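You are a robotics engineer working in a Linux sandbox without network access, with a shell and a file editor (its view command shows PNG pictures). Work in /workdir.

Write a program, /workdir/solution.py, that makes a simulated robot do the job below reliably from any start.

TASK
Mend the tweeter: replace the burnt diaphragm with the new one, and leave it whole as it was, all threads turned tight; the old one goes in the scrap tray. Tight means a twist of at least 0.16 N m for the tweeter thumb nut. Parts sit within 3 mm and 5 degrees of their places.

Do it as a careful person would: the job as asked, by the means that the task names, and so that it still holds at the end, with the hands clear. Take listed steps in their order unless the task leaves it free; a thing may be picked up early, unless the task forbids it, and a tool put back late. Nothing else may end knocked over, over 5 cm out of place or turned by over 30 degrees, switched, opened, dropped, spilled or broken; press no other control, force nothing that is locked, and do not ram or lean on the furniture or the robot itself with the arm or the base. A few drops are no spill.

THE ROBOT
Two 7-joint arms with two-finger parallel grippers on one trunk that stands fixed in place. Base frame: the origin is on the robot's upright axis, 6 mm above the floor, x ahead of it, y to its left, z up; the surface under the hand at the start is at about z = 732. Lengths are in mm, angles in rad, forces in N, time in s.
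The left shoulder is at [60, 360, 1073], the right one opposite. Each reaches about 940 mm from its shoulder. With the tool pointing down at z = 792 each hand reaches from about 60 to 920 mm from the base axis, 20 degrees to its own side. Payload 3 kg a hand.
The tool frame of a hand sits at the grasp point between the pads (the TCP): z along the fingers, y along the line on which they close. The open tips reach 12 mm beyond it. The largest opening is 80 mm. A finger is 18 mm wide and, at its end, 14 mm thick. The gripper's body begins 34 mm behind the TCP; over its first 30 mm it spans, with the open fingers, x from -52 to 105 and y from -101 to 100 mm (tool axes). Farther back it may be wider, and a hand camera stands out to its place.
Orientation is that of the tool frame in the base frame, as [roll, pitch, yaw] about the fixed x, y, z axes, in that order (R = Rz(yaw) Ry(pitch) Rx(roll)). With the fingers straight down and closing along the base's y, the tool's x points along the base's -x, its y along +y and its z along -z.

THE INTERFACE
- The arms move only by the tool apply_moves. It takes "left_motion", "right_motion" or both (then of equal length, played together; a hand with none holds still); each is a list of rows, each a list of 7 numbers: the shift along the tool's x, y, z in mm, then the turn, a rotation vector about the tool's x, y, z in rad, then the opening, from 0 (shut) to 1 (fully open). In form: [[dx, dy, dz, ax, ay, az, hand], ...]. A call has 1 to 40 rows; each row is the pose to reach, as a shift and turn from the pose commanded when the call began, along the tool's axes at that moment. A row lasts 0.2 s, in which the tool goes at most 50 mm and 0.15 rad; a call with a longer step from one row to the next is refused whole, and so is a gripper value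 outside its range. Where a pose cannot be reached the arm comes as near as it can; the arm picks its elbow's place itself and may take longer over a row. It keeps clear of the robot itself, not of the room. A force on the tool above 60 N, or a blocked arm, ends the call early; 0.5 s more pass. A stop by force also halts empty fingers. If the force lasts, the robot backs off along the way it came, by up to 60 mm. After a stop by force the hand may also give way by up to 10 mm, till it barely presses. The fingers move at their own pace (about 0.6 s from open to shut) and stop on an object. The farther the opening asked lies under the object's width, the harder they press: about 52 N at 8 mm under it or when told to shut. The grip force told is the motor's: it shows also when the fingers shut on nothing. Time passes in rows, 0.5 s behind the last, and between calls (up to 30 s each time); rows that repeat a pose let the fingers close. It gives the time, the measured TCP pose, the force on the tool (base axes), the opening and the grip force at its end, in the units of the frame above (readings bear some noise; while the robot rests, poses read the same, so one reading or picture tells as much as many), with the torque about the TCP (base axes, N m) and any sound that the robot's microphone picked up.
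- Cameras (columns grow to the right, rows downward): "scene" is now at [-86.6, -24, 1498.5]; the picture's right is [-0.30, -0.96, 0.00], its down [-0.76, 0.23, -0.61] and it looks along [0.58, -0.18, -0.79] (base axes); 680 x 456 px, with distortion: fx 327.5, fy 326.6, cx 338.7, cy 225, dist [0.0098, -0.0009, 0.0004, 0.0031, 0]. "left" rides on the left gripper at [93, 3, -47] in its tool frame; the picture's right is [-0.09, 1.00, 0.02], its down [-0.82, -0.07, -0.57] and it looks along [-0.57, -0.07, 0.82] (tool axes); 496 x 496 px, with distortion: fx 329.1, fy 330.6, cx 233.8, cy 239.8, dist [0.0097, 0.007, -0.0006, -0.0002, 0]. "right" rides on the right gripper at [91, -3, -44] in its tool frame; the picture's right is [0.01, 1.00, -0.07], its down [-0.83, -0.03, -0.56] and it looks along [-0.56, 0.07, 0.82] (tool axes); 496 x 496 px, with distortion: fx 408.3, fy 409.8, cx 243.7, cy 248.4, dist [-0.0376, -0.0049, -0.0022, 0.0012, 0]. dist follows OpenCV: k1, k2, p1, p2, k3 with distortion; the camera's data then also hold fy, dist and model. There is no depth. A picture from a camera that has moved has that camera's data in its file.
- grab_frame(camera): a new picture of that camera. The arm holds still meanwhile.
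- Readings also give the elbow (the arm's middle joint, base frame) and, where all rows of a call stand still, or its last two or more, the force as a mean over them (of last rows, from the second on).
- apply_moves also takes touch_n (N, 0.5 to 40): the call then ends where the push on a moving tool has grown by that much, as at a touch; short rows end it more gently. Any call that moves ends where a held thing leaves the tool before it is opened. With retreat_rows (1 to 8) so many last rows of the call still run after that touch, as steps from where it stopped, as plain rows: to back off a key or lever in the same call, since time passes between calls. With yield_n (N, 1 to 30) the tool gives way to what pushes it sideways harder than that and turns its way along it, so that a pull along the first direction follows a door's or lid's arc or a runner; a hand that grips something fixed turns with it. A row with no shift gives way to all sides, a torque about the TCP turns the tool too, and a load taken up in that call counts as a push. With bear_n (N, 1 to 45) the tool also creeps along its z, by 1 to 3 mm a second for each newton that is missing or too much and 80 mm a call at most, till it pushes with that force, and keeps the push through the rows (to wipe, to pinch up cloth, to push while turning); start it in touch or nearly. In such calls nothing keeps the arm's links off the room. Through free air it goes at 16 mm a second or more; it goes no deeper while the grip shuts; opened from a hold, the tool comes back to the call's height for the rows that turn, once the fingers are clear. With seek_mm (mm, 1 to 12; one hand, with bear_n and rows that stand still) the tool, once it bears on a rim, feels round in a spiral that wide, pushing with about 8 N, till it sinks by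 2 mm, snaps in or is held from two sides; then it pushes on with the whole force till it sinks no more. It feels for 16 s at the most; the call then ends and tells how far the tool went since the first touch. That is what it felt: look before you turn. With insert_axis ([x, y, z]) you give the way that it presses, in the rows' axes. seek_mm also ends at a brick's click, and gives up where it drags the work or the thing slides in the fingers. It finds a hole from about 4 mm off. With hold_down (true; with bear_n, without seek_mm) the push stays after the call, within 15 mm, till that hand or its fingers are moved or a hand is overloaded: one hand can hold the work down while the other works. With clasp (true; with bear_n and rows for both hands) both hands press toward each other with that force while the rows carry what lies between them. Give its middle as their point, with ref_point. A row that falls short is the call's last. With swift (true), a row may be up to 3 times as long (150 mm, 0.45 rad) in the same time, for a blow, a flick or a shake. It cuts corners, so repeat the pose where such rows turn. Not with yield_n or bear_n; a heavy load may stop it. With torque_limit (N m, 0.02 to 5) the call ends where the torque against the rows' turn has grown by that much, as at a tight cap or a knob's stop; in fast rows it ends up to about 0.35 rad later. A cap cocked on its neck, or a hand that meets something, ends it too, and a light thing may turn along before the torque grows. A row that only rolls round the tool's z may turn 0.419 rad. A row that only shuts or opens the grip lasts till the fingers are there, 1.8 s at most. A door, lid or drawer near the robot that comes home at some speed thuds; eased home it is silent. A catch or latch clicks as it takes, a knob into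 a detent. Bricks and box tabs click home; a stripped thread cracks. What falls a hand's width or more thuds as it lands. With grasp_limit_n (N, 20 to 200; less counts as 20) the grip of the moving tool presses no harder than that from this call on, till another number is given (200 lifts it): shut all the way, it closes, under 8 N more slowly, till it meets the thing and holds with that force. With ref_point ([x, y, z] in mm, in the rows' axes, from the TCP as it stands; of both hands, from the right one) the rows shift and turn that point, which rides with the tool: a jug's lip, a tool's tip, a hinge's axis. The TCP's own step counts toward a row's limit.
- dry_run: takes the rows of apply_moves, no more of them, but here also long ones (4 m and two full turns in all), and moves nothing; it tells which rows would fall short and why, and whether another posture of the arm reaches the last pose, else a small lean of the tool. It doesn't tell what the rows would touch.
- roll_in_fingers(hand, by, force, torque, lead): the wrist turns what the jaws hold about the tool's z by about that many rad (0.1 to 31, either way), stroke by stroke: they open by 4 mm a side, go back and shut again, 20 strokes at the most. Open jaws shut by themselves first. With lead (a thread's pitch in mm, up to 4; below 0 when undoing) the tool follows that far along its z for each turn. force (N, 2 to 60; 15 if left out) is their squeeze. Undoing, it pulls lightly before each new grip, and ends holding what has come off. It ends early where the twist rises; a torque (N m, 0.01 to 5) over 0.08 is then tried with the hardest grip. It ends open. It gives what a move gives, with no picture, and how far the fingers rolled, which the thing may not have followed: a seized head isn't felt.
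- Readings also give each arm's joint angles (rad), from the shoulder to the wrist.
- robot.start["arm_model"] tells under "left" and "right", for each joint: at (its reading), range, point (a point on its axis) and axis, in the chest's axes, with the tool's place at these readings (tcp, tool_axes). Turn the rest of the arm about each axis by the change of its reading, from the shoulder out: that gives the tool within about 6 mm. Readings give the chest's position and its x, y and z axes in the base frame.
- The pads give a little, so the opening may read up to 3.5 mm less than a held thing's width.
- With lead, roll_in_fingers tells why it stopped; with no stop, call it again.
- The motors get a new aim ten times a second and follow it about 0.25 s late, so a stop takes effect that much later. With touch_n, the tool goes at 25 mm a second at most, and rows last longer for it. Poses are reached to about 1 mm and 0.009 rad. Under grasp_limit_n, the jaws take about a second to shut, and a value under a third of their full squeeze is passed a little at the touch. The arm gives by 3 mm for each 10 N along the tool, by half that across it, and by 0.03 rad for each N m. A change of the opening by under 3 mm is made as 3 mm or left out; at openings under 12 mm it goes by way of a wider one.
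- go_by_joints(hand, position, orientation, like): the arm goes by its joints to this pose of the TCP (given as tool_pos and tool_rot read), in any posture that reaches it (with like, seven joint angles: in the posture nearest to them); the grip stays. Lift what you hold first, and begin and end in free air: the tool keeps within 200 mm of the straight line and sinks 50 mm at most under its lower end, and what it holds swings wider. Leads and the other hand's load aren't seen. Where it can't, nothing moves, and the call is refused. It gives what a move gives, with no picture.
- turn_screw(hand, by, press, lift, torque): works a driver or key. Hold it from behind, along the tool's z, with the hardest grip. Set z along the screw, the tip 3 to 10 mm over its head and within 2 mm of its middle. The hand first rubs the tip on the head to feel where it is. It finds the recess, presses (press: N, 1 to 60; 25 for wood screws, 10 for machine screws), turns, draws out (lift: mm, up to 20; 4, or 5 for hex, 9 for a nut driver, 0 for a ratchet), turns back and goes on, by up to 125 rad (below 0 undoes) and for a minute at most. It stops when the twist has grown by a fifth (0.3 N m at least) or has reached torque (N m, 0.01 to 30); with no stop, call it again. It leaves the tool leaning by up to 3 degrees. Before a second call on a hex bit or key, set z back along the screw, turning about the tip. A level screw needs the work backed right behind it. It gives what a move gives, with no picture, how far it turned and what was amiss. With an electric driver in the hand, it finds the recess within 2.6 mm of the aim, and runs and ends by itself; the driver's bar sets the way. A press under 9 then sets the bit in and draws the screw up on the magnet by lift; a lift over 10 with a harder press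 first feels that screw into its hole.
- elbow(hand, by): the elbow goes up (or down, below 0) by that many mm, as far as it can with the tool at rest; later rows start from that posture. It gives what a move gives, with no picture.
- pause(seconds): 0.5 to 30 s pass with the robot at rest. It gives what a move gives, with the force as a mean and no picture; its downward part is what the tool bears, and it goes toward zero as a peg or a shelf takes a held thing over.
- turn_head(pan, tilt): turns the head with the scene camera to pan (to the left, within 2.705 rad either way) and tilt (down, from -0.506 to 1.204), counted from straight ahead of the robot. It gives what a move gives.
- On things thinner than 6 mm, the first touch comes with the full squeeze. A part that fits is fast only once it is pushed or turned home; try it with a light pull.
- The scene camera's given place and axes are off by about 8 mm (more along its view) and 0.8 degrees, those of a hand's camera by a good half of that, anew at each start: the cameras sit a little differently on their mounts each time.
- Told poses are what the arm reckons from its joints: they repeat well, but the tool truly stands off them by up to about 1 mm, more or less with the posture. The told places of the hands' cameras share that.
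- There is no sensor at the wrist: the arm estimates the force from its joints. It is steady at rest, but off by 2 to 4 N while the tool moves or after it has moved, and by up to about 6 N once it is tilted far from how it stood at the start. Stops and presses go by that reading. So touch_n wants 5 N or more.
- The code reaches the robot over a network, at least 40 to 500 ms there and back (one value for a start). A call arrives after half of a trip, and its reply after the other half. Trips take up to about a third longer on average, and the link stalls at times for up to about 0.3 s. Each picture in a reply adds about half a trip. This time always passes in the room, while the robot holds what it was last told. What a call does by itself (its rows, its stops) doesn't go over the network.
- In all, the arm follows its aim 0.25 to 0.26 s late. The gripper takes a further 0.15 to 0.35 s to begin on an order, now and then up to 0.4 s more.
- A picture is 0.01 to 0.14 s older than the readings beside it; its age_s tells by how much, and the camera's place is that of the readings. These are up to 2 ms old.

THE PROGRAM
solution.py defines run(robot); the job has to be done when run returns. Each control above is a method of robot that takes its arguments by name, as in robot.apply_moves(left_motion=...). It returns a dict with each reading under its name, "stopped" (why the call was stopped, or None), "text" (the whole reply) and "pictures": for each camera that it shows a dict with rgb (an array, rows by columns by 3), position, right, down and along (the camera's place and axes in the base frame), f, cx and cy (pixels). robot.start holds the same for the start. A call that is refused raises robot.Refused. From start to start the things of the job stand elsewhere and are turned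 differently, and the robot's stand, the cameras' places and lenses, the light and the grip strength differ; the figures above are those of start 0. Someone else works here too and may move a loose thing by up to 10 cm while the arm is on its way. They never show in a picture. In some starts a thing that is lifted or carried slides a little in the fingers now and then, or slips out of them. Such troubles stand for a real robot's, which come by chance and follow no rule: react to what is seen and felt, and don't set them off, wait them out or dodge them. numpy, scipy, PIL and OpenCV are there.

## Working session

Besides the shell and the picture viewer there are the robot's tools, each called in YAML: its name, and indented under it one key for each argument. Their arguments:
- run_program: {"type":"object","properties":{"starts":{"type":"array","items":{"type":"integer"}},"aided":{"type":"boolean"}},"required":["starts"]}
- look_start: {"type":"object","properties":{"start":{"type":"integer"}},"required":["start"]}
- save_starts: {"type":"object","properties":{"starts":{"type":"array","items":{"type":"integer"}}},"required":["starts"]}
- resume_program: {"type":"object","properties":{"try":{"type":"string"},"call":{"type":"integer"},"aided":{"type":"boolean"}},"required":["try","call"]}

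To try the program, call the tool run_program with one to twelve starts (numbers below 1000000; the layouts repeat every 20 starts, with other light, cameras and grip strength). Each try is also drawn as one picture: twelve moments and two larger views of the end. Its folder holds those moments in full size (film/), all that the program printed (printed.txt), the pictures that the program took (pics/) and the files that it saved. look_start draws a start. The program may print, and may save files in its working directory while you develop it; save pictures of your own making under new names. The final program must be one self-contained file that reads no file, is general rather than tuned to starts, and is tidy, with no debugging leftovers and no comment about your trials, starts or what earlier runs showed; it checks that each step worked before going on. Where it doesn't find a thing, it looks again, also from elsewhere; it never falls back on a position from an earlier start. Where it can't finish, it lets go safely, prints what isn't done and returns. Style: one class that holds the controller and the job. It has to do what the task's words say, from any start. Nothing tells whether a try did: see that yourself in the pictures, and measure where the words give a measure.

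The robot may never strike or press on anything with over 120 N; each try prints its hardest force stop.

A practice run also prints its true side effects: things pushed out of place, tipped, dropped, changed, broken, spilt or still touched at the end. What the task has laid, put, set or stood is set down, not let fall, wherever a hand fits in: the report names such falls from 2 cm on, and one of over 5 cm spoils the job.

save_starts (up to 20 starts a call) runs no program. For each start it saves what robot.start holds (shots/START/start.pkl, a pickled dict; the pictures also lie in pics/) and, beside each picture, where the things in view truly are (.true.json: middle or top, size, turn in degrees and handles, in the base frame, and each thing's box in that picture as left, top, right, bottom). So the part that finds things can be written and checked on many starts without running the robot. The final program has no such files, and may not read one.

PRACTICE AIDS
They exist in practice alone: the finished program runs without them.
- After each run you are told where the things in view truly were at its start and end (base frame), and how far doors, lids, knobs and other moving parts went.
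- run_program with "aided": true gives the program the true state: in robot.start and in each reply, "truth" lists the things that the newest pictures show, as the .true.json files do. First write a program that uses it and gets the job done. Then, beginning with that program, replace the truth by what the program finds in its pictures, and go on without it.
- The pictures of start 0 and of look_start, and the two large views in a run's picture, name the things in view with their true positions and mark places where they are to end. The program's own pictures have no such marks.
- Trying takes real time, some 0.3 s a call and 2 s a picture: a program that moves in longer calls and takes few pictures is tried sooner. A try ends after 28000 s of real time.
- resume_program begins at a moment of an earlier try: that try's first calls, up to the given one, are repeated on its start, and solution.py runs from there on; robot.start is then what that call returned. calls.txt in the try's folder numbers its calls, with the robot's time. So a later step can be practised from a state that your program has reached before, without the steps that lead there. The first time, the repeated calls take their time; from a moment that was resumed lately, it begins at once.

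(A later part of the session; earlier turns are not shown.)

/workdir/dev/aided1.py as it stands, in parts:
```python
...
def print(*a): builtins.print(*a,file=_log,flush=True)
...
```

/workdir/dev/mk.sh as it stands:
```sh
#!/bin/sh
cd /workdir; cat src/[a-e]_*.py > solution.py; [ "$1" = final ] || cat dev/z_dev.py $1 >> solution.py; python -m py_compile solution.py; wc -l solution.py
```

run_program:
  starts: [164,167,165,96,99,136,172,173,174,175,177,178]
  aided: true

```text
start 164: the program ran to its end; ended at 1136 s after 601 calls; force stops 0; side effects: none; picture: runs/039_start164/film.png
truly, at the start (base frame, mm): horn tweeter magnet middle [595.0, -81.0, 777.0], turned -163.0 degrees; throat cover middle [595.0, -81.0, 811.0], turned -163.0 degrees; new diaphragm middle [468.0, -440.0, 756.0], turned 157.0 degrees; tweeter thumb nut middle [642.0, -67.0, 810.0], turned -129.0 degrees; tweeter thumb nut middle [549.0, -95.0, 809.0], turned 116.0 degrees; scrap top [628.0, -260.0, 751.0], turned 138.0 degrees; scrap tray middle [628.0, -260.0, 758.0], turned 138.0 degrees; yellow patch lead middle [469.0, 154.0, 750.0]; yellow plug middle [562.0, 155.0, 753.0], turned -81.0 degrees; yellow plug middle [555.0, 195.0, 753.0], turned -78.0 degrees; green plug middle [560.0, 235.0, 753.0], turned -124.0 degrees; green patch lead middle [481.0, 297.0, 750.0]; leaflet middle [852.0, -206.0, 885.0], turned -101.0 degrees; level meter middle [715.0, 95.0, 773.0], turned -99.0 degrees; green plug middle [572.0, 298.0, 753.0], turned -106.0 degrees
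truly, at the end (base frame, mm): horn tweeter magnet middle [598.0, -81.0, 777.0], turned -161.0 degrees; throat cover middle [598.0, -80.0, 811.0], turned -161.0 degrees; new diaphragm middle [599.0, -81.0, 794.0], turned -109.0 degrees; tweeter thumb nut middle [644.0, -65.0, 808.0], turned 80.0 degrees; tweeter thumb nut middle [552.0, -97.0, 808.0], turned 132.0 degrees; burnt diaphragm middle [633.0, -260.0, 759.0], turned -87.0 degrees; scrap top [628.0, -260.0, 751.0], turned 138.0 degrees; scrap tray middle [628.0, -260.0, 758.0], turned 138.0 degrees; level meter middle [715.0, 95.0, 773.0], turned -99.0 degrees; leaflet middle [852.0, -206.0, 885.0], turned -101.0 degrees; yellow plug middle [562.0, 155.0, 753.0], turned -81.0 degrees; yellow patch lead middle [469.0, 154.0, 750.0]; yellow plug middle [555.0, 195.0, 753.0], turned -78.0 degrees; green patch lead middle [481.0, 297.0, 750.0]; orange plug middle [590.0, 371.0, 754.0], turned -97.0 degrees; green plug middle [572.0, 298.0, 753.0], turned -106.0 degrees
Trying again, as the first nut is no longer where it was.
The first nut is tight, at 0.40 N m.
The second nut is tight, at 0.34 N m.
The tweeter is mended.

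start 167: the program ran to its end; ended at 1092 s after 530 calls; force stops 0; side effects: none; picture: runs/039_start167/film.png
truly, at the start (base frame, mm): horn tweeter magnet middle [523.0, -145.0, 771.0], turned -123.0 degrees; throat cover middle [523.0, -145.0, 800.0], turned -123.0 degrees; new diaphragm middle [687.0, -74.0, 752.0], turned 129.0 degrees; tweeter thumb nut middle [546.0, -109.0, 798.0], turned -123.0 degrees; tweeter thumb nut middle [500.0, -180.0, 798.0], turned 51.0 degrees; burnt diaphragm middle [523.0, -145.0, 786.0], turned -123.0 degrees; scrap top [708.0, -278.0, 748.0], turned -145.0 degrees; scrap tray middle [708.0, -278.0, 755.0], turned -145.0 degrees; yellow patch lead middle [525.0, 134.0, 748.0]; yellow plug middle [618.0, 160.0, 751.0], turned -78.0 degrees; yellow plug middle [589.0, 185.0, 752.0], turned -39.0 degrees; green plug middle [617.0, 244.0, 751.0], turned -89.0 degrees; green patch lead middle [529.0, 269.0, 748.0]; level meter middle [777.0, 151.0, 771.0], turned -68.0 degrees; green plug middle [624.0, 270.0, 751.0], turned -102.0 degrees
truly, at the end (base frame, mm): horn tweeter magnet middle [525.0, -139.0, 771.0], turned -123.0 degrees; throat cover middle [525.0, -139.0, 800.0], turned -123.0 degrees; new diaphragm middle [526.0, -139.0, 786.0], turned 175.0 degrees; tweeter thumb nut middle [548.0, -104.0, 798.0], turned -136.0 degrees; tweeter thumb nut middle [503.0, -175.0, 798.0], turned 16.0 degrees; burnt diaphragm middle [708.0, -279.0, 756.0], turned -99.0 degrees; scrap top [708.0, -278.0, 748.0], turned -145.0 degrees; scrap tray middle [708.0, -278.0, 755.0], turned -145.0 degrees; yellow patch lead middle [525.0, 134.0, 748.0]; orange plug middle [580.0, 370.0, 752.0],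 turned -66.0 degrees; yellow plug middle [618.0, 160.0, 751.0], turned -78.0 degrees; green patch lead middle [529.0, 269.0, 748.0]; yellow plug middle [589.0, 185.0, 752.0], turned -39.0 degrees; blue plug middle [576.0, 525.0, 752.0], turned -57.0 degrees; green plug middle [624.0, 270.0, 751.0], turned -102.0 degrees; green plug middle [617.0, 244.0, 751.0], turned -89.0 degrees
The first nut is tight, at 0.38 N m.
The second nut is tight, at 0.44 N m.
The tweeter is mended.

start 165: the program ran to its end; ended at 1402 s after 637 calls; force stops 0; side effects: none; picture: runs/039_start165/film.png
truly, at the start (base frame, mm): horn tweeter magnet middle [566.0, -134.0, 771.0], turned -122.0 degrees; throat cover middle [566.0, -134.0, 800.0], turned -122.0 degrees; new diaphragm middle [405.0, -353.0, 752.0], turned 105.0 degrees; tweeter thumb nut middle [589.0, -97.0, 798.0], turned -122.0 degrees; tweeter thumb nut middle [544.0, -170.0, 798.0], turned -122.0 degrees; burnt diaphragm middle [566.0, -134.0, 786.0], turned -122.0 degrees; scrap top [581.0, -300.0, 748.0], turned -82.0 degrees; yellow plug middle [490.0, 144.0, 751.0], turned -81.0 degrees; scrap tray middle [581.0, -300.0, 756.0], turned -82.0 degrees; level meter middle [670.0, 210.0, 772.0], turned -79.0 degrees; leaflet middle [850.0, -90.0, 877.0], turned -79.0 degrees; yellow patch lead middle [389.0, 168.0, 747.0]; yellow plug middle [462.0, 252.0, 751.0], turned -55.0 degrees; green plug middle [476.0, 306.0, 751.0], turned -90.0 degrees; green plug middle [488.0, 332.0, 751.0], turned -115.0 degrees
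truly, at the end (base frame, mm): horn tweeter magnet middle [565.0, -124.0, 771.0], turned -132.0 degrees; throat cover middle [566.0, -124.0, 800.0], turned -132.0 degrees; new diaphragm middle [565.0, -124.0, 786.0], turned 108.0 degrees; tweeter thumb nut middle [594.0, -92.0, 798.0], turned 100.0 degrees; tweeter thumb nut middle [537.0, -156.0, 798.0], turned 134.0 degrees; burnt diaphragm middle [584.0, -296.0, 756.0], turned -127.0 degrees; scrap top [581.0, -300.0, 748.0], turned -82.0 degrees; scrap tray middle [581.0, -300.0, 756.0], turned -82.0 degrees; leaflet middle [850.0, -90.0, 877.0], turned -79.0 degrees; green patch lead middle [400.0, 347.0, 748.0]; orange plug middle [471.0, 408.0, 752.0], turned -79.0 degrees; yellow plug middle [490.0, 144.0, 751.0], turned -81.0 degrees; green plug middle [488.0, 332.0, 751.0], turned -115.0 degrees; green plug middle [476.0, 306.0, 751.0], turned -90.0 degrees; yellow plug middle [462.0, 252.0, 751.0], turned -55.0 degrees; blue plug middle [463.0, 549.0, 752.0], turned -76.0 degrees
Trying again, as the cover slipped from the fingers.
The first nut is tight, at 0.27 N m.
Trying again, as the second nut slipped from the fingers.
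The second nut is tight, at 0.33 N m.
The tweeter is mended.

start 96: the program ran to its end; ended at 980 s after 490 calls; force stops 0; side effects: none; picture: runs/039_start96/film.png
truly, at the start (base frame, mm): horn tweeter magnet middle [685.0, -34.0, 766.0], turned -130.0 degrees; throat cover middle [685.0, -34.0, 798.0], turned -130.0 degrees; new diaphragm middle [556.0, -245.0, 745.0], turned 14.0 degrees; tweeter thumb nut middle [715.0, 1.0, 797.0], turned -39.0 degrees; tweeter thumb nut middle [655.0, -70.0, 796.0], turned -130.0 degrees; scrap top [676.0, -356.0, 741.0], turned -143.0 degrees; yellow patch lead middle [630.0, 170.0, 740.0]; green patch lead middle [605.0, 305.0, 740.0]; yellow plug middle [722.0, 198.0, 744.0], turned -92.0 degrees; green plug middle [705.0, 262.0, 744.0], turned -97.0 degrees; yellow plug middle [723.0, 125.0, 744.0], turned -101.0 degrees; green plug middle [685.0, 372.0, 744.0], turned -73.0 degrees; level meter middle [837.0, 160.0, 764.0], turned -78.0 degrees; scrap tray middle [676.0, -356.0, 748.0], turned -143.0 degrees; dummy load middle [810.0, 357.0, 764.0], turned -93.0 degrees; orange plug middle [656.0, 432.0, 745.0], turned -145.0 degrees
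truly, at the end (base frame, mm): horn tweeter magnet middle [689.0, -30.0, 766.0], turned -133.0 degrees; throat cover middle [690.0, -30.0, 798.0], turned -133.0 degrees; new diaphragm middle [690.0, -30.0, 783.0], turned -7.0 degrees; tweeter thumb nut middle [721.0, 4.0, 796.0], turned -146.0 degrees; tweeter thumb nut middle [657.0, -65.0, 796.0], turned -27.0 degrees; burnt diaphragm middle [677.0, -359.0, 749.0], turned -104.0 degrees; scrap top [677.0, -356.0, 741.0], turned -143.0 degrees; yellow plug middle [723.0, 125.0, 744.0], turned -101.0 degrees; yellow patch lead middle [630.0, 170.0, 740.0]; level meter middle [837.0, 160.0, 764.0], turned -78.0 degrees; leaflet middle [909.0, -224.0, 877.0], turned -91.0 degrees; yellow plug middle [722.0, 198.0, 744.0], turned -92.0 degrees; green plug middle [705.0, 262.0, 744.0], turned -97.0 degrees; scrap tray middle [677.0, -356.0, 748.0], turned -143.0 degrees; green patch lead middle [605.0, 305.0, 740.0]; orange plug middle [656.0, 432.0, 745.0], turned -145.0 degrees
The first nut is tight, at 0.38 N m.
The second nut is tight, at 0.35 N m.
The tweeter is mended.

start 99: the program ran to its end; ended at 996 s after 516 calls; force stops 0; side effects: none; picture: runs/039_start99/film.png
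truly, at the start (base frame, mm): horn tweeter magnet middle [663.0, 71.0, 768.0], turned -122.0 degrees; throat cover middle [663.0, 71.0, 799.0], turned -122.0 degrees; new diaphragm middle [674.0, -86.0, 748.0], turned -134.0 degrees; tweeter thumb nut middle [686.0, 108.0, 798.0], turned -75.0 degrees; tweeter thumb nut middle [639.0, 33.0, 797.0], turned -122.0 degrees; scrap top [511.0, -49.0, 745.0], turned 18.0 degrees; yellow plug middle [550.0, 320.0, 747.0], turned -127.0 degrees; yellow plug middle [547.0, 265.0, 747.0], turned -115.0 degrees; green plug middle [607.0, 378.0, 747.0], turned -78.0 degrees; green patch lead middle [505.0, 380.0, 744.0]; yellow patch lead middle [466.0, 331.0, 745.0]; green plug middle [579.0, 434.0, 747.0], turned -76.0 degrees; level meter middle [730.0, 299.0, 766.0], turned -113.0 degrees; dummy load middle [679.0, 493.0, 766.0], turned -84.0 degrees; orange plug middle [544.0, 534.0, 748.0], turned -59.0 degrees; scrap tray middle [511.0, -49.0, 752.0], turned 18.0 degrees
truly, at the end (base frame, mm): horn tweeter magnet middle [659.0, 72.0, 768.0], turned -123.0 degrees; throat cover middle [659.0, 73.0, 799.0], turned -124.0 degrees; new diaphragm middle [659.0, 72.0, 784.0], turned -136.0 degrees; tweeter thumb nut middle [684.0, 109.0, 797.0], turned 84.0 degrees; tweeter thumb nut middle [635.0, 35.0, 797.0], turned 178.0 degrees; burnt diaphragm middle [512.0, -52.0, 753.0], turned -116.0 degrees; scrap top [512.0, -49.0, 745.0], turned 18.0 degrees; scrap tray middle [512.0, -49.0, 752.0], turned 18.0 degrees; leaflet middle [915.0, 2.0, 865.0], turned -94.0 degrees; level meter middle [730.0, 299.0, 766.0], turned -113.0 degrees; yellow plug middle [547.0, 265.0, 747.0], turned -115.0 degrees; yellow plug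 middle [550.0, 320.0, 747.0], turned -127.0 degrees; yellow patch lead middle [466.0, 331.0, 745.0]; green patch lead middle [505.0, 380.0, 744.0]; green plug middle [607.0, 378.0, 747.0], turned -78.0 degrees; green plug middle [579.0, 434.0, 747.0], turned -76.0 degrees
Trying again, as the second nut slipped from the fingers.
The first nut is tight, at 0.35 N m.
The second nut is tight, at 0.35 N m.
The tweeter is mended.

start 136: the program ran to its end; ended at 1088 s after 651 calls; force stops 0; side effects: none; picture: runs/039_start136/film.png
truly, at the start (base frame, mm): horn tweeter magnet middle [685.0, -35.0, 766.0], turned -130.0 degrees; throat cover middle [685.0, -35.0, 798.0], turned -130.0 degrees; new diaphragm middle [555.0, -246.0, 745.0], turned 14.0 degrees; tweeter thumb nut middle [715.0, 1.0, 797.0], turned -39.0 degrees; tweeter thumb nut middle [655.0, -70.0, 796.0], turned -130.0 degrees; scrap top [676.0, -356.0, 741.0], turned -143.0 degrees; yellow patch lead middle [630.0, 170.0, 740.0]; yellow plug middle [723.0, 125.0, 744.0], turned -100.0 degrees; yellow plug middle [723.0, 198.0, 744.0], turned -92.0 degrees; green patch lead middle [606.0, 305.0, 740.0]; green plug middle [707.0, 260.0, 744.0], turned -98.0 degrees; level meter middle [837.0, 159.0, 764.0], turned -78.0 degrees; scrap tray middle [676.0, -356.0, 748.0], turned -143.0 degrees; green plug middle [685.0, 372.0, 744.0], turned -73.0 degrees; orange plug middle [656.0, 432.0, 745.0], turned -145.0 degrees; dummy load middle [810.0, 357.0, 764.0], turned -93.0 degrees
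truly, at the end (base frame, mm): horn tweeter magnet middle [696.0, -30.0, 766.0], turned -135.0 degrees; throat cover middle [697.0, -29.0, 798.0], turned -134.0 degrees; new diaphragm middle [696.0, -29.0, 783.0], turned 0.0 degrees; tweeter thumb nut middle [729.0, 4.0, 796.0], turned -141.0 degrees; tweeter thumb nut middle [664.0, -63.0, 796.0], turned -113.0 degrees; burnt diaphragm middle [676.0, -359.0, 749.0], turned -99.0 degrees; scrap top [676.0, -356.0, 741.0], turned -143.0 degrees; yellow plug middle [723.0, 125.0, 744.0], turned -100.0 degrees; level meter middle [837.0, 159.0, 764.0], turned -78.0 degrees; yellow patch lead middle [630.0, 170.0, 740.0]; leaflet middle [909.0, -224.0, 877.0], turned -91.0 degrees; yellow plug middle [723.0, 198.0, 744.0], turned -92.0 degrees; green plug middle [707.0, 260.0, 744.0], turned -98.0 degrees; scrap tray middle [676.0, -356.0, 748.0], turned -143.0 degrees; green patch lead middle [606.0, 305.0, 740.0]; orange plug middle [656.0, 432.0, 745.0], turned -145.0 degrees
The first nut is tight, at 0.30 N m.
Trying again, as the second nut is no longer where it was.
The second nut is tight, at 0.37 N m.
The tweeter is mended.

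start 172: the program ran to its end; ended at 955 s after 510 calls; force stops 0; side effects: none; picture: runs/039_start172/film.png
truly, at the start (base frame, mm): horn tweeter magnet middle [526.0, -47.0, 763.0], turned -67.0 degrees; throat cover middle [526.0, -47.0, 794.0], turned -67.0 degrees; new diaphragm middle [382.0, -96.0, 743.0], turned 0.0 degrees; tweeter thumb nut middle [509.0, -6.0, 793.0], turned 130.0 degrees; tweeter thumb nut middle [543.0, -88.0, 792.0], turned 131.0 degrees; scrap top [543.0, -210.0, 739.0], turned -135.0 degrees; level meter middle [650.0, 224.0, 763.0], turned -123.0 degrees; scrap tray middle [543.0, -210.0, 746.0], turned -135.0 degrees; yellow plug middle [472.0, 251.0, 742.0], turned -90.0 degrees; yellow plug middle [486.0, 303.0, 742.0], turned -94.0 degrees; leaflet middle [857.0, -98.0, 878.0], turned -84.0 degrees; green plug middle [486.0, 330.0, 742.0], turned -85.0 degrees; green plug middle [489.0, 354.0, 742.0], turned -101.0 degrees; dummy load middle [597.0, 432.0, 763.0], turned -85.0 degrees; yellow patch lead middle [386.0, 283.0, 739.0]; green patch lead middle [395.0, 346.0, 739.0]
truly, at the end (base frame, mm): horn tweeter magnet middle [524.0, -41.0, 763.0], turned -78.0 degrees; throat cover middle [524.0, -41.0, 794.0], turned -78.0 degrees; new diaphragm middle [524.0, -41.0, 779.0], turned 27.0 degrees; tweeter thumb nut middle [515.0, 3.0, 792.0], turned -106.0 degrees; tweeter thumb nut middle [533.0, -84.0, 792.0], turned 18.0 degrees; burnt diaphragm middle [543.0, -216.0, 747.0], turned -91.0 degrees; scrap top [544.0, -210.0, 739.0], turned -135.0 degrees; scrap tray middle [544.0, -210.0, 746.0], turned -135.0 degrees; level meter middle [650.0, 224.0, 763.0], turned -123.0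 degrees; leaflet middle [857.0, -98.0, 878.0], turned -84.0 degrees; green patch lead middle [395.0, 346.0, 739.0]; green plug middle [489.0, 354.0, 742.0], turned -101.0 degrees; green plug middle [486.0, 330.0, 742.0], turned -85.0 degrees; orange plug middle [473.0, 466.0, 743.0], turned -78.0 degrees; yellow patch lead middle [386.0, 283.0, 739.0]; yellow plug middle [472.0, 251.0, 742.0], turned -90.0 degrees
The first nut is tight, at 0.40 N m.
The second nut is tight, at 0.34 N m.
The tweeter is mended.

start 173: the program ran to its end; ended at 959 s after 555 calls; force stops 0; side effects: none; picture: runs/039_start173/film.png
truly, at the start (base frame, mm): horn tweeter magnet middle [539.0, -63.0, 759.0], turned -107.0 degrees; throat cover middle [539.0, -63.0, 788.0], turned -107.0 degrees; new diaphragm middle [586.0, -425.0, 740.0], turned 174.0 degrees; tweeter thumb nut middle [551.0, -22.0, 786.0], turned -107.0 degrees; tweeter thumb nut middle [527.0, -104.0, 786.0], turned -107.0 degrees; scrap top [688.0, -193.0, 736.0], turned -105.0 degrees; level meter middle [729.0, 169.0, 758.0], turned -108.0 degrees; yellow plug middle [614.0, 149.0, 739.0], turned -89.0 degrees; yellow plug middle [600.0, 234.0, 739.0], turned -82.0 degrees; green plug middle [605.0, 281.0, 739.0], turned -91.0 degrees; yellow patch lead middle [516.0, 181.0, 735.0]; green plug middle [607.0, 337.0, 739.0], turned -91.0 degrees; dummy load middle [729.0, 370.0, 758.0], turned -91.0 degrees; green patch lead middle [514.0, 311.0, 735.0]; scrap tray middle [688.0, -193.0, 743.0], turned -105.0 degrees; orange plug middle [567.0, 399.0, 740.0], turned -65.0 degrees
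truly, at the end (base frame, mm): horn tweeter magnet middle [531.0, -67.0, 759.0], turned -105.0 degrees; throat cover middle [531.0, -68.0, 788.0], turned -105.0 degrees; new diaphragm middle [531.0, -68.0, 774.0], turned -24.0 degrees; tweeter thumb nut middle [542.0, -26.0, 786.0], turned -131.0 degrees; tweeter thumb nut middle [520.0, -108.0, 786.0], turned -138.0 degrees; burnt diaphragm middle [689.0, -194.0, 744.0], turned -149.0 degrees; scrap top [688.0, -193.0, 736.0], turned -105.0 degrees; scrap tray middle [688.0, -193.0, 743.0], turned -105.0 degrees; yellow plug middle [614.0, 149.0, 739.0], turned -89.0 degrees; yellow patch lead middle [516.0, 181.0, 735.0]; level meter middle [729.0, 169.0, 758.0], turned -108.0 degrees; green patch lead middle [514.0, 311.0, 735.0]; yellow plug middle [600.0, 234.0, 739.0], turned -82.0 degrees; orange plug middle [567.0, 399.0, 740.0], turned -65.0 degrees; green plug middle [607.0, 337.0, 739.0], turned -91.0 degrees; green plug middle [605.0, 281.0, 739.0], turned -91.0 degrees
The first nut is tight, at 0.47 N m.
The second nut is tight, at 0.31 N m.
The tweeter is mended.

start 174: the program ran to its end; ended at 957 s after 517 calls; force stops 0; side effects: none; picture: runs/039_start174/film.png
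truly, at the start (base frame, mm): horn tweeter magnet middle [632.0, -250.0, 762.0], turned -116.0 degrees; throat cover middle [632.0, -250.0, 794.0], turned -116.0 degrees; new diaphragm middle [539.0, -429.0, 741.0], turned -132.0 degrees; tweeter thumb nut middle [653.0, -208.0, 794.0], turned -17.0 degrees; tweeter thumb nut middle [612.0, -291.0, 793.0], turned 153.0 degrees; scrap top [697.0, -385.0, 737.0], turned -82.0 degrees; yellow plug middle [665.0, 40.0, 739.0], turned -89.0 degrees; yellow patch lead middle [577.0, 89.0, 736.0]; yellow plug middle [665.0, 158.0, 739.0], turned -67.0 degrees; level meter middle [824.0, 67.0, 757.0], turned -62.0 degrees; green plug middle [683.0, 212.0, 739.0], turned -86.0 degrees; scrap tray middle [697.0, -385.0, 744.0], turned -82.0 degrees; green patch lead middle [610.0, 261.0, 736.0]; green plug middle [710.0, 268.0, 739.0], turned -101.0 degrees; orange plug middle [684.0, 300.0, 740.0], turned -73.0 degrees; dummy load middle [820.0, 263.0, 757.0], turned -95.0 degrees
truly, at the end (base frame, mm): horn tweeter magnet middle [633.0, -245.0, 762.0], turned -118.0 degrees; throat cover middle [633.0, -245.0, 794.0], turned -118.0 degrees; new diaphragm middle [633.0, -244.0, 778.0], turned -99.0 degrees; tweeter thumb nut middle [655.0, -204.0, 792.0], turned -21.0 degrees; tweeter thumb nut middle [611.0, -286.0, 792.0], turned 142.0 degrees; burnt diaphragm middle [697.0, -387.0, 745.0], turned -127.0 degrees; scrap top [697.0, -385.0, 737.0], turned -82.0 degrees; scrap tray middle [697.0, -385.0, 744.0], turned -82.0 degrees; leaflet middle [938.0, -272.0, 866.0], turned -86.0 degrees; yellow plug middle [665.0, 40.0, 739.0], turned -89.0 degrees; yellow patch lead middle [577.0, 89.0, 736.0]; level meter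 middle [824.0, 67.0, 757.0], turned -62.0 degrees; green patch lead middle [610.0, 261.0, 736.0]
The first nut is tight, at 0.34 N m.
The second nut is tight, at 0.31 N m.
The tweeter is mended.

start 175: the program ran to its end; ended at 922 s after 508 calls; force stops 0; side effects: none; picture: runs/039_start175/film.png
truly, at the start (base frame, mm): horn tweeter magnet middle [652.0, -3.0, 760.0], turned -138.0 degrees; throat cover middle [652.0, -3.0, 793.0], turned -138.0 degrees; new diaphragm middle [630.0, -410.0, 739.0], turned -156.0 degrees; tweeter thumb nut middle [687.0, 28.0, 791.0], turned -138.0 degrees; tweeter thumb nut middle [617.0, -35.0, 792.0], turned -9.0 degrees; scrap top [730.0, -258.0, 735.0], turned -130.0 degrees; yellow plug middle [659.0, 192.0, 737.0], turned -142.0 degrees; green patch lead middle [571.0, 296.0, 734.0]; yellow patch lead middle [604.0, 286.0, 736.0]; scrap tray middle [730.0, -258.0, 742.0], turned -130.0 degrees; green plug middle [657.0, 287.0, 737.0], turned -58.0 degrees; yellow plug middle [703.0, 288.0, 737.0], turned -122.0 degrees; green plug middle [657.0, 362.0, 737.0], turned -64.0 degrees; level meter middle [793.0, 196.0, 757.0], turned -108.0 degrees; orange plug middle [634.0, 422.0, 738.0], turned -112.0 degrees
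truly, at the end (base frame, mm): horn tweeter magnet middle [652.0, -3.0, 760.0], turned -139.0 degrees; throat cover middle [652.0, -2.0, 793.0], turned -139.0 degrees; new diaphragm middle [653.0, -3.0, 777.0], turned -39.0 degrees; tweeter thumb nut middle [688.0, 28.0, 791.0], turned 172.0 degrees; tweeter thumb nut middle [616.0, -34.0, 791.0], turned 72.0 degrees; burnt diaphragm middle [725.0, -256.0, 743.0], turned -173.0 degrees; scrap top [730.0, -258.0, 735.0], turned -130.0 degrees; yellow plug middle [659.0, 192.0, 737.0], turned -142.0 degrees; level meter middle [793.0, 196.0, 757.0], turned -108.0 degrees; scrap tray middle [730.0, -258.0, 742.0], turned -130.0 degrees; leaflet middle [978.0, -55.0, 855.0], turned -89.0 degrees; green plug middle [657.0, 287.0, 737.0], turned -58.0 degrees; yellow patch lead middle [604.0, 286.0, 736.0]; yellow plug middle [703.0, 288.0, 737.0], turned -122.0 degrees; green patch lead middle [571.0, 296.0, 734.0]; orange plug middle [634.0, 422.0, 738.0], turned -112.0 degrees
Trying again, as the second nut slipped from the fingers.
The first nut is tight, at 0.34 N m.
The second nut is tight, at 0.30 N m.
The tweeter is mended.

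start 177: the program ran to its end; ended at 1101 s after 529 calls; force stops 0; side effects: none; picture: runs/039_start177/film.png
truly, at the start (base frame, mm): horn tweeter magnet middle [731.0, -113.0, 761.0], turned -74.0 degrees; throat cover middle [731.0, -113.0, 790.0], turned -74.0 degrees; new diaphragm middle [541.0, -164.0, 742.0], turned 70.0 degrees; tweeter thumb nut middle [719.0, -73.0, 788.0], turned -74.0 degrees; tweeter thumb nut middle [742.0, -153.0, 790.0], turned -107.0 degrees; scrap top [552.0, -311.0, 739.0], turned 97.0 degrees; scrap tray middle [552.0, -311.0, 745.0], turned 97.0 degrees; yellow patch lead middle [489.0, 177.0, 738.0]; yellow plug middle [584.0, 187.0, 742.0], turned -72.0 degrees; yellow plug middle [573.0, 222.0, 742.0], turned -71.0 degrees; green patch lead middle [483.0, 315.0, 738.0]
truly, at the end (base frame, mm): horn tweeter magnet middle [729.0, -106.0, 761.0], turned -77.0 degrees; throat cover middle [729.0, -106.0, 790.0], turned -78.0 degrees; new diaphragm middle [729.0, -105.0, 776.0], turned 113.0 degrees; tweeter thumb nut middle [719.0, -65.0, 788.0], turned -166.0 degrees; tweeter thumb nut middle [738.0, -146.0, 788.0], turned 152.0 degrees; burnt diaphragm middle [555.0, -308.0, 746.0], turned -127.0 degrees; scrap top [553.0, -311.0, 739.0], turned 97.0 degrees; leaflet middle [933.0, -133.0, 860.0], turned -86.0 degrees; scrap tray middle [553.0, -311.0, 745.0], turned 97.0 degrees; level meter middle [719.0, 209.0, 762.0], turned -98.0 degrees; green patch lead middle [483.0, 315.0, 738.0]; green plug middle [559.0, 381.0, 742.0], turned -66.0 degrees; orange plug middle [564.0, 441.0, 743.0], turned -87.0 degrees; yellow plug middle [584.0, 187.0, 742.0], turned -72.0 degrees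; green plug middle [572.0, 332.0, 742.0], turned -46.0 degrees; blue plug middle [526.0, 564.0, 743.0], turned -65.0 degrees
Trying again, as the new diaphragm is no longer where it was.
The first nut is tight, at 0.37 N m.
The second nut is tight, at 0.35 N m.
The tweeter is mended.

start 178: the program ran to its end; ended at 1248 s after 716 calls; force stops 0; side effects: none; picture: runs/039_start178/film.png
truly, at the start (base frame, mm): horn tweeter magnet middle [629.0, -18.0, 772.0], turned -81.0 degrees; throat cover middle [629.0, -18.0, 802.0], turned -81.0 degrees; new diaphragm middle [460.0, -364.0, 753.0], turned 105.0 degrees; tweeter thumb nut middle [622.0, 25.0, 800.0], turned -81.0 degrees; tweeter thumb nut middle [635.0, -61.0, 801.0], turned 66.0 degrees; burnt diaphragm middle [629.0, -18.0, 788.0], turned -81.0 degrees; scrap top [679.0, -264.0, 749.0], turned -85.0 degrees; yellow plug middle [575.0, 119.0, 751.0], turned -122.0 degrees; yellow plug middle [614.0, 188.0, 751.0], turned -80.0 degrees; level meter middle [748.0, 166.0, 770.0], turned -86.0 degrees; yellow patch lead middle [515.0, 190.0, 748.0]; green patch lead middle [575.0, 274.0, 748.0]; green plug middle [666.0, 287.0, 751.0], turned -62.0 degrees; green plug middle [653.0, 321.0, 751.0], turned -85.0 degrees; scrap tray middle [679.0, -264.0, 756.0], turned -85.0 degrees; dummy load middle [751.0, 357.0, 770.0], turned -92.0 degrees
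truly, at the end (base frame, mm): horn tweeter magnet middle [627.0, -19.0, 772.0], turned -81.0 degrees; throat cover middle [626.0, -19.0, 802.0], turned -80.0 degrees; new diaphragm middle [627.0, -20.0, 788.0], turned 160.0 degrees; tweeter thumb nut middle [620.0, 24.0, 800.0], turned 64.0 degrees; tweeter thumb nut middle [634.0, -62.0, 800.0], turned 105.0 degrees; burnt diaphragm middle [676.0, -267.0, 757.0], turned -131.0 degrees; scrap top [679.0, -264.0, 749.0], turned -85.0 degrees; yellow plug middle [575.0, 119.0, 751.0], turned -122.0 degrees; level meter middle [748.0, 166.0, 770.0], turned -86.0 degrees; yellow plug middle [614.0, 188.0, 751.0], turned -80.0 degrees; yellow patch lead middle [515.0, 190.0, 748.0]; scrap tray middle [679.0, -264.0, 756.0], turned -85.0 degrees; green patch lead middle [575.0, 274.0, 748.0]; green plug middle [666.0, 287.0, 751.0], turned -62.0 degrees; orange plug middle [604.0, 405.0, 752.0], turned -140.0 degrees; leaflet middle [922.0, -256.0, 884.0], turned -86.0 degrees
Trying again, as the first nut slipped from the fingers.
Trying again, as the first nut slipped from the fingers.
Trying again, as the second nut slipped from the fingers.
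Trying again, as the cover slipped from the fingers.
Trying again, as the cover slipped from the fingers.
The first nut is tight, at 0.28 N m.
Trying again, as the second nut slipped from the fingers.
The second nut is tight, at 0.26 N m.
The tweeter is mended.
```

```bash
cd /workdir/dev && cat ../runs/039_*/log.txt | grep -c LEAVE; grep LEAVE ../runs/039_*/log.txt | awk '{lo=$(NF-2); hi=$NF; if (lo-hi<0.2) print}' | cut -c9-; grep -h LEAVE ../runs/039_*/log.txt | python -c "
import sys,numpy as np
D={}
for l in sys.stdin:
    w=l.split(); D.setdefault(l.split('LEAVE')[1].split('[')[0].strip(),[]).append((float(w[-3]),float(w[-1])))
for k,v in D.items(): print(k,len(v),np.percentile(v,[0,50,100],axis=0).T.round(2).tolist())
"; grep -c "hunt \[tray" ../runs/039_*/log.txt | tr '\n' ' '; echo; python tw3.py 039 -v | awk '{printf "%s %s ... %s %s %s %s\n",$1,$2,$(NF-3),$(NF-2),$(NF-1),$NF}'
```

```text
77
039_start136/log.txt:  > LEAVE second nut [0. 0. 1.] low 0.25 high 0.23
039_start164/log.txt:  > LEAVE first nut [-0.99 -0.17 13.  ] low 0.17 high 0.18
039_start164/log.txt:  > LEAVE first nut [ 0.  0. -2.] low 0.19 high 0.11
039_start178/log.txt:  > LEAVE second nut [-1.76 -0.95 13.  ] low 0.15 high 0.16
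first nut 14 [[0.17, 0.92, 0.99], [0.11, 0.34, 0.41]]
second nut 15 [[0.15, 0.9, 1.01], [0.16, 0.34, 0.45]]
cover 24 [[0.57, 0.78, 0.91], [0.2, 0.32, 0.41]]
old diaphragm 12 [[0.81, 0.88, 0.94], [0.3, 0.34, 0.38]]
new diaphragm 12 [[0.86, 0.94, 1.04], [0.21, 0.29, 0.35]]
../runs/039_start136/log.txt:0 ../runs/039_start164/log.txt:0 ../runs/039_start165/log.txt:0 ../runs/039_start167/log.txt:0 ../runs/039_start172/log.txt:0 ../runs/039_start173/log.txt:0 ../runs/039_start174/log.txt:0 ../runs/039_start175/log.txt:0 ../runs/039_start177/log.txt:0 ../runs/039_start178/log.txt:0 ../runs/039_start96/log.txt:0 ../runs/039_start99/log.txt:0 
039_start136 fir ... 17:-0.05 4:0.33 1:0.30T 0:0.28T
039_start136 sec ... 126:-0.35 36:-0.00 6:0.24 0:0.50T
039_start164 fir ... 148:0.12 58:0.13 2:0.43 0:0.37
039_start164 sec ... 106:0.08 76:0.01 7:0.22 0:0.47
039_start165 fir ... 22:0.18 11:0.25 4:0.15 0:0.48
039_start165 sec ... 92:0.11 18:0.25 7:0.32 0:0.43
039_start167 fir ... 70:-0.10 10:0.20 1:0.42 0:0.52
039_start167 sec ... 157:0.10 65:-0.09 11:0.43 0:0.45
039_start172 fir ... 138:0.02 47:-0.01 0:0.36T 0:0.44T
039_start172 sec ... 141:-0.01 50:0.04 9:0.22 0:0.47T
039_start173 fir ... 178:0.12 86:-0.02 0:0.53 0:0.40
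039_start173 sec ... 33:0.12 9:0.23 5:0.27 0:0.43
039_start174 fir ... 125:-0.01 93:0.07 2:0.26 0:0.42
039_start174 sec ... 24:0.06 13:0.18 2:0.41 0:0.35
039_start175 fir ... 103:0.03 13:0.09 5:0.32 0:0.36T
039_start175 sec ... 94:0.09 17:0.17 9:0.24 0:0.49
039_start177 fir ... 189:-0.03 97:-0.00 10:0.36 0:0.38
039_start177 sec ... 85:0.05 25:0.12 15:0.31 0:0.40
039_start178 fir ... 12:0.28 11:0.23 10:0.19 0:0.44
039_start178 sec ... 15:0.24 8:0.30 3:0.22 0:0.26
039_start96 fir ... 162:0.11 71:0.04 0:0.42 0:0.33
039_start96 sec ... 73:-0.01 14:0.23 3:0.43 0:0.40
039_start99 fir ... 151:0.02 60:0.01 7:0.34 0:0.37
039_start99 sec ... 146:-0.10 55:-0.06 11:0.30 0:0.40
101 0.028514851485148505 ... 0.23 0.25 0.27 0.28]awk: cmd. line:1: (FILENAME=- FNR=26) fatal: attempt to access field -2
```

```bash
cd /workdir && dev/mk.sh final && cp solution.py dev/final_040.py && grep -n -i "truth\|pickle\|open(\|start [0-9]" solution.py; md5sum solution.py
```

```text
1402 solution.py
0b50744902b6047d60c58a986d0ce6cc  solution.py
```

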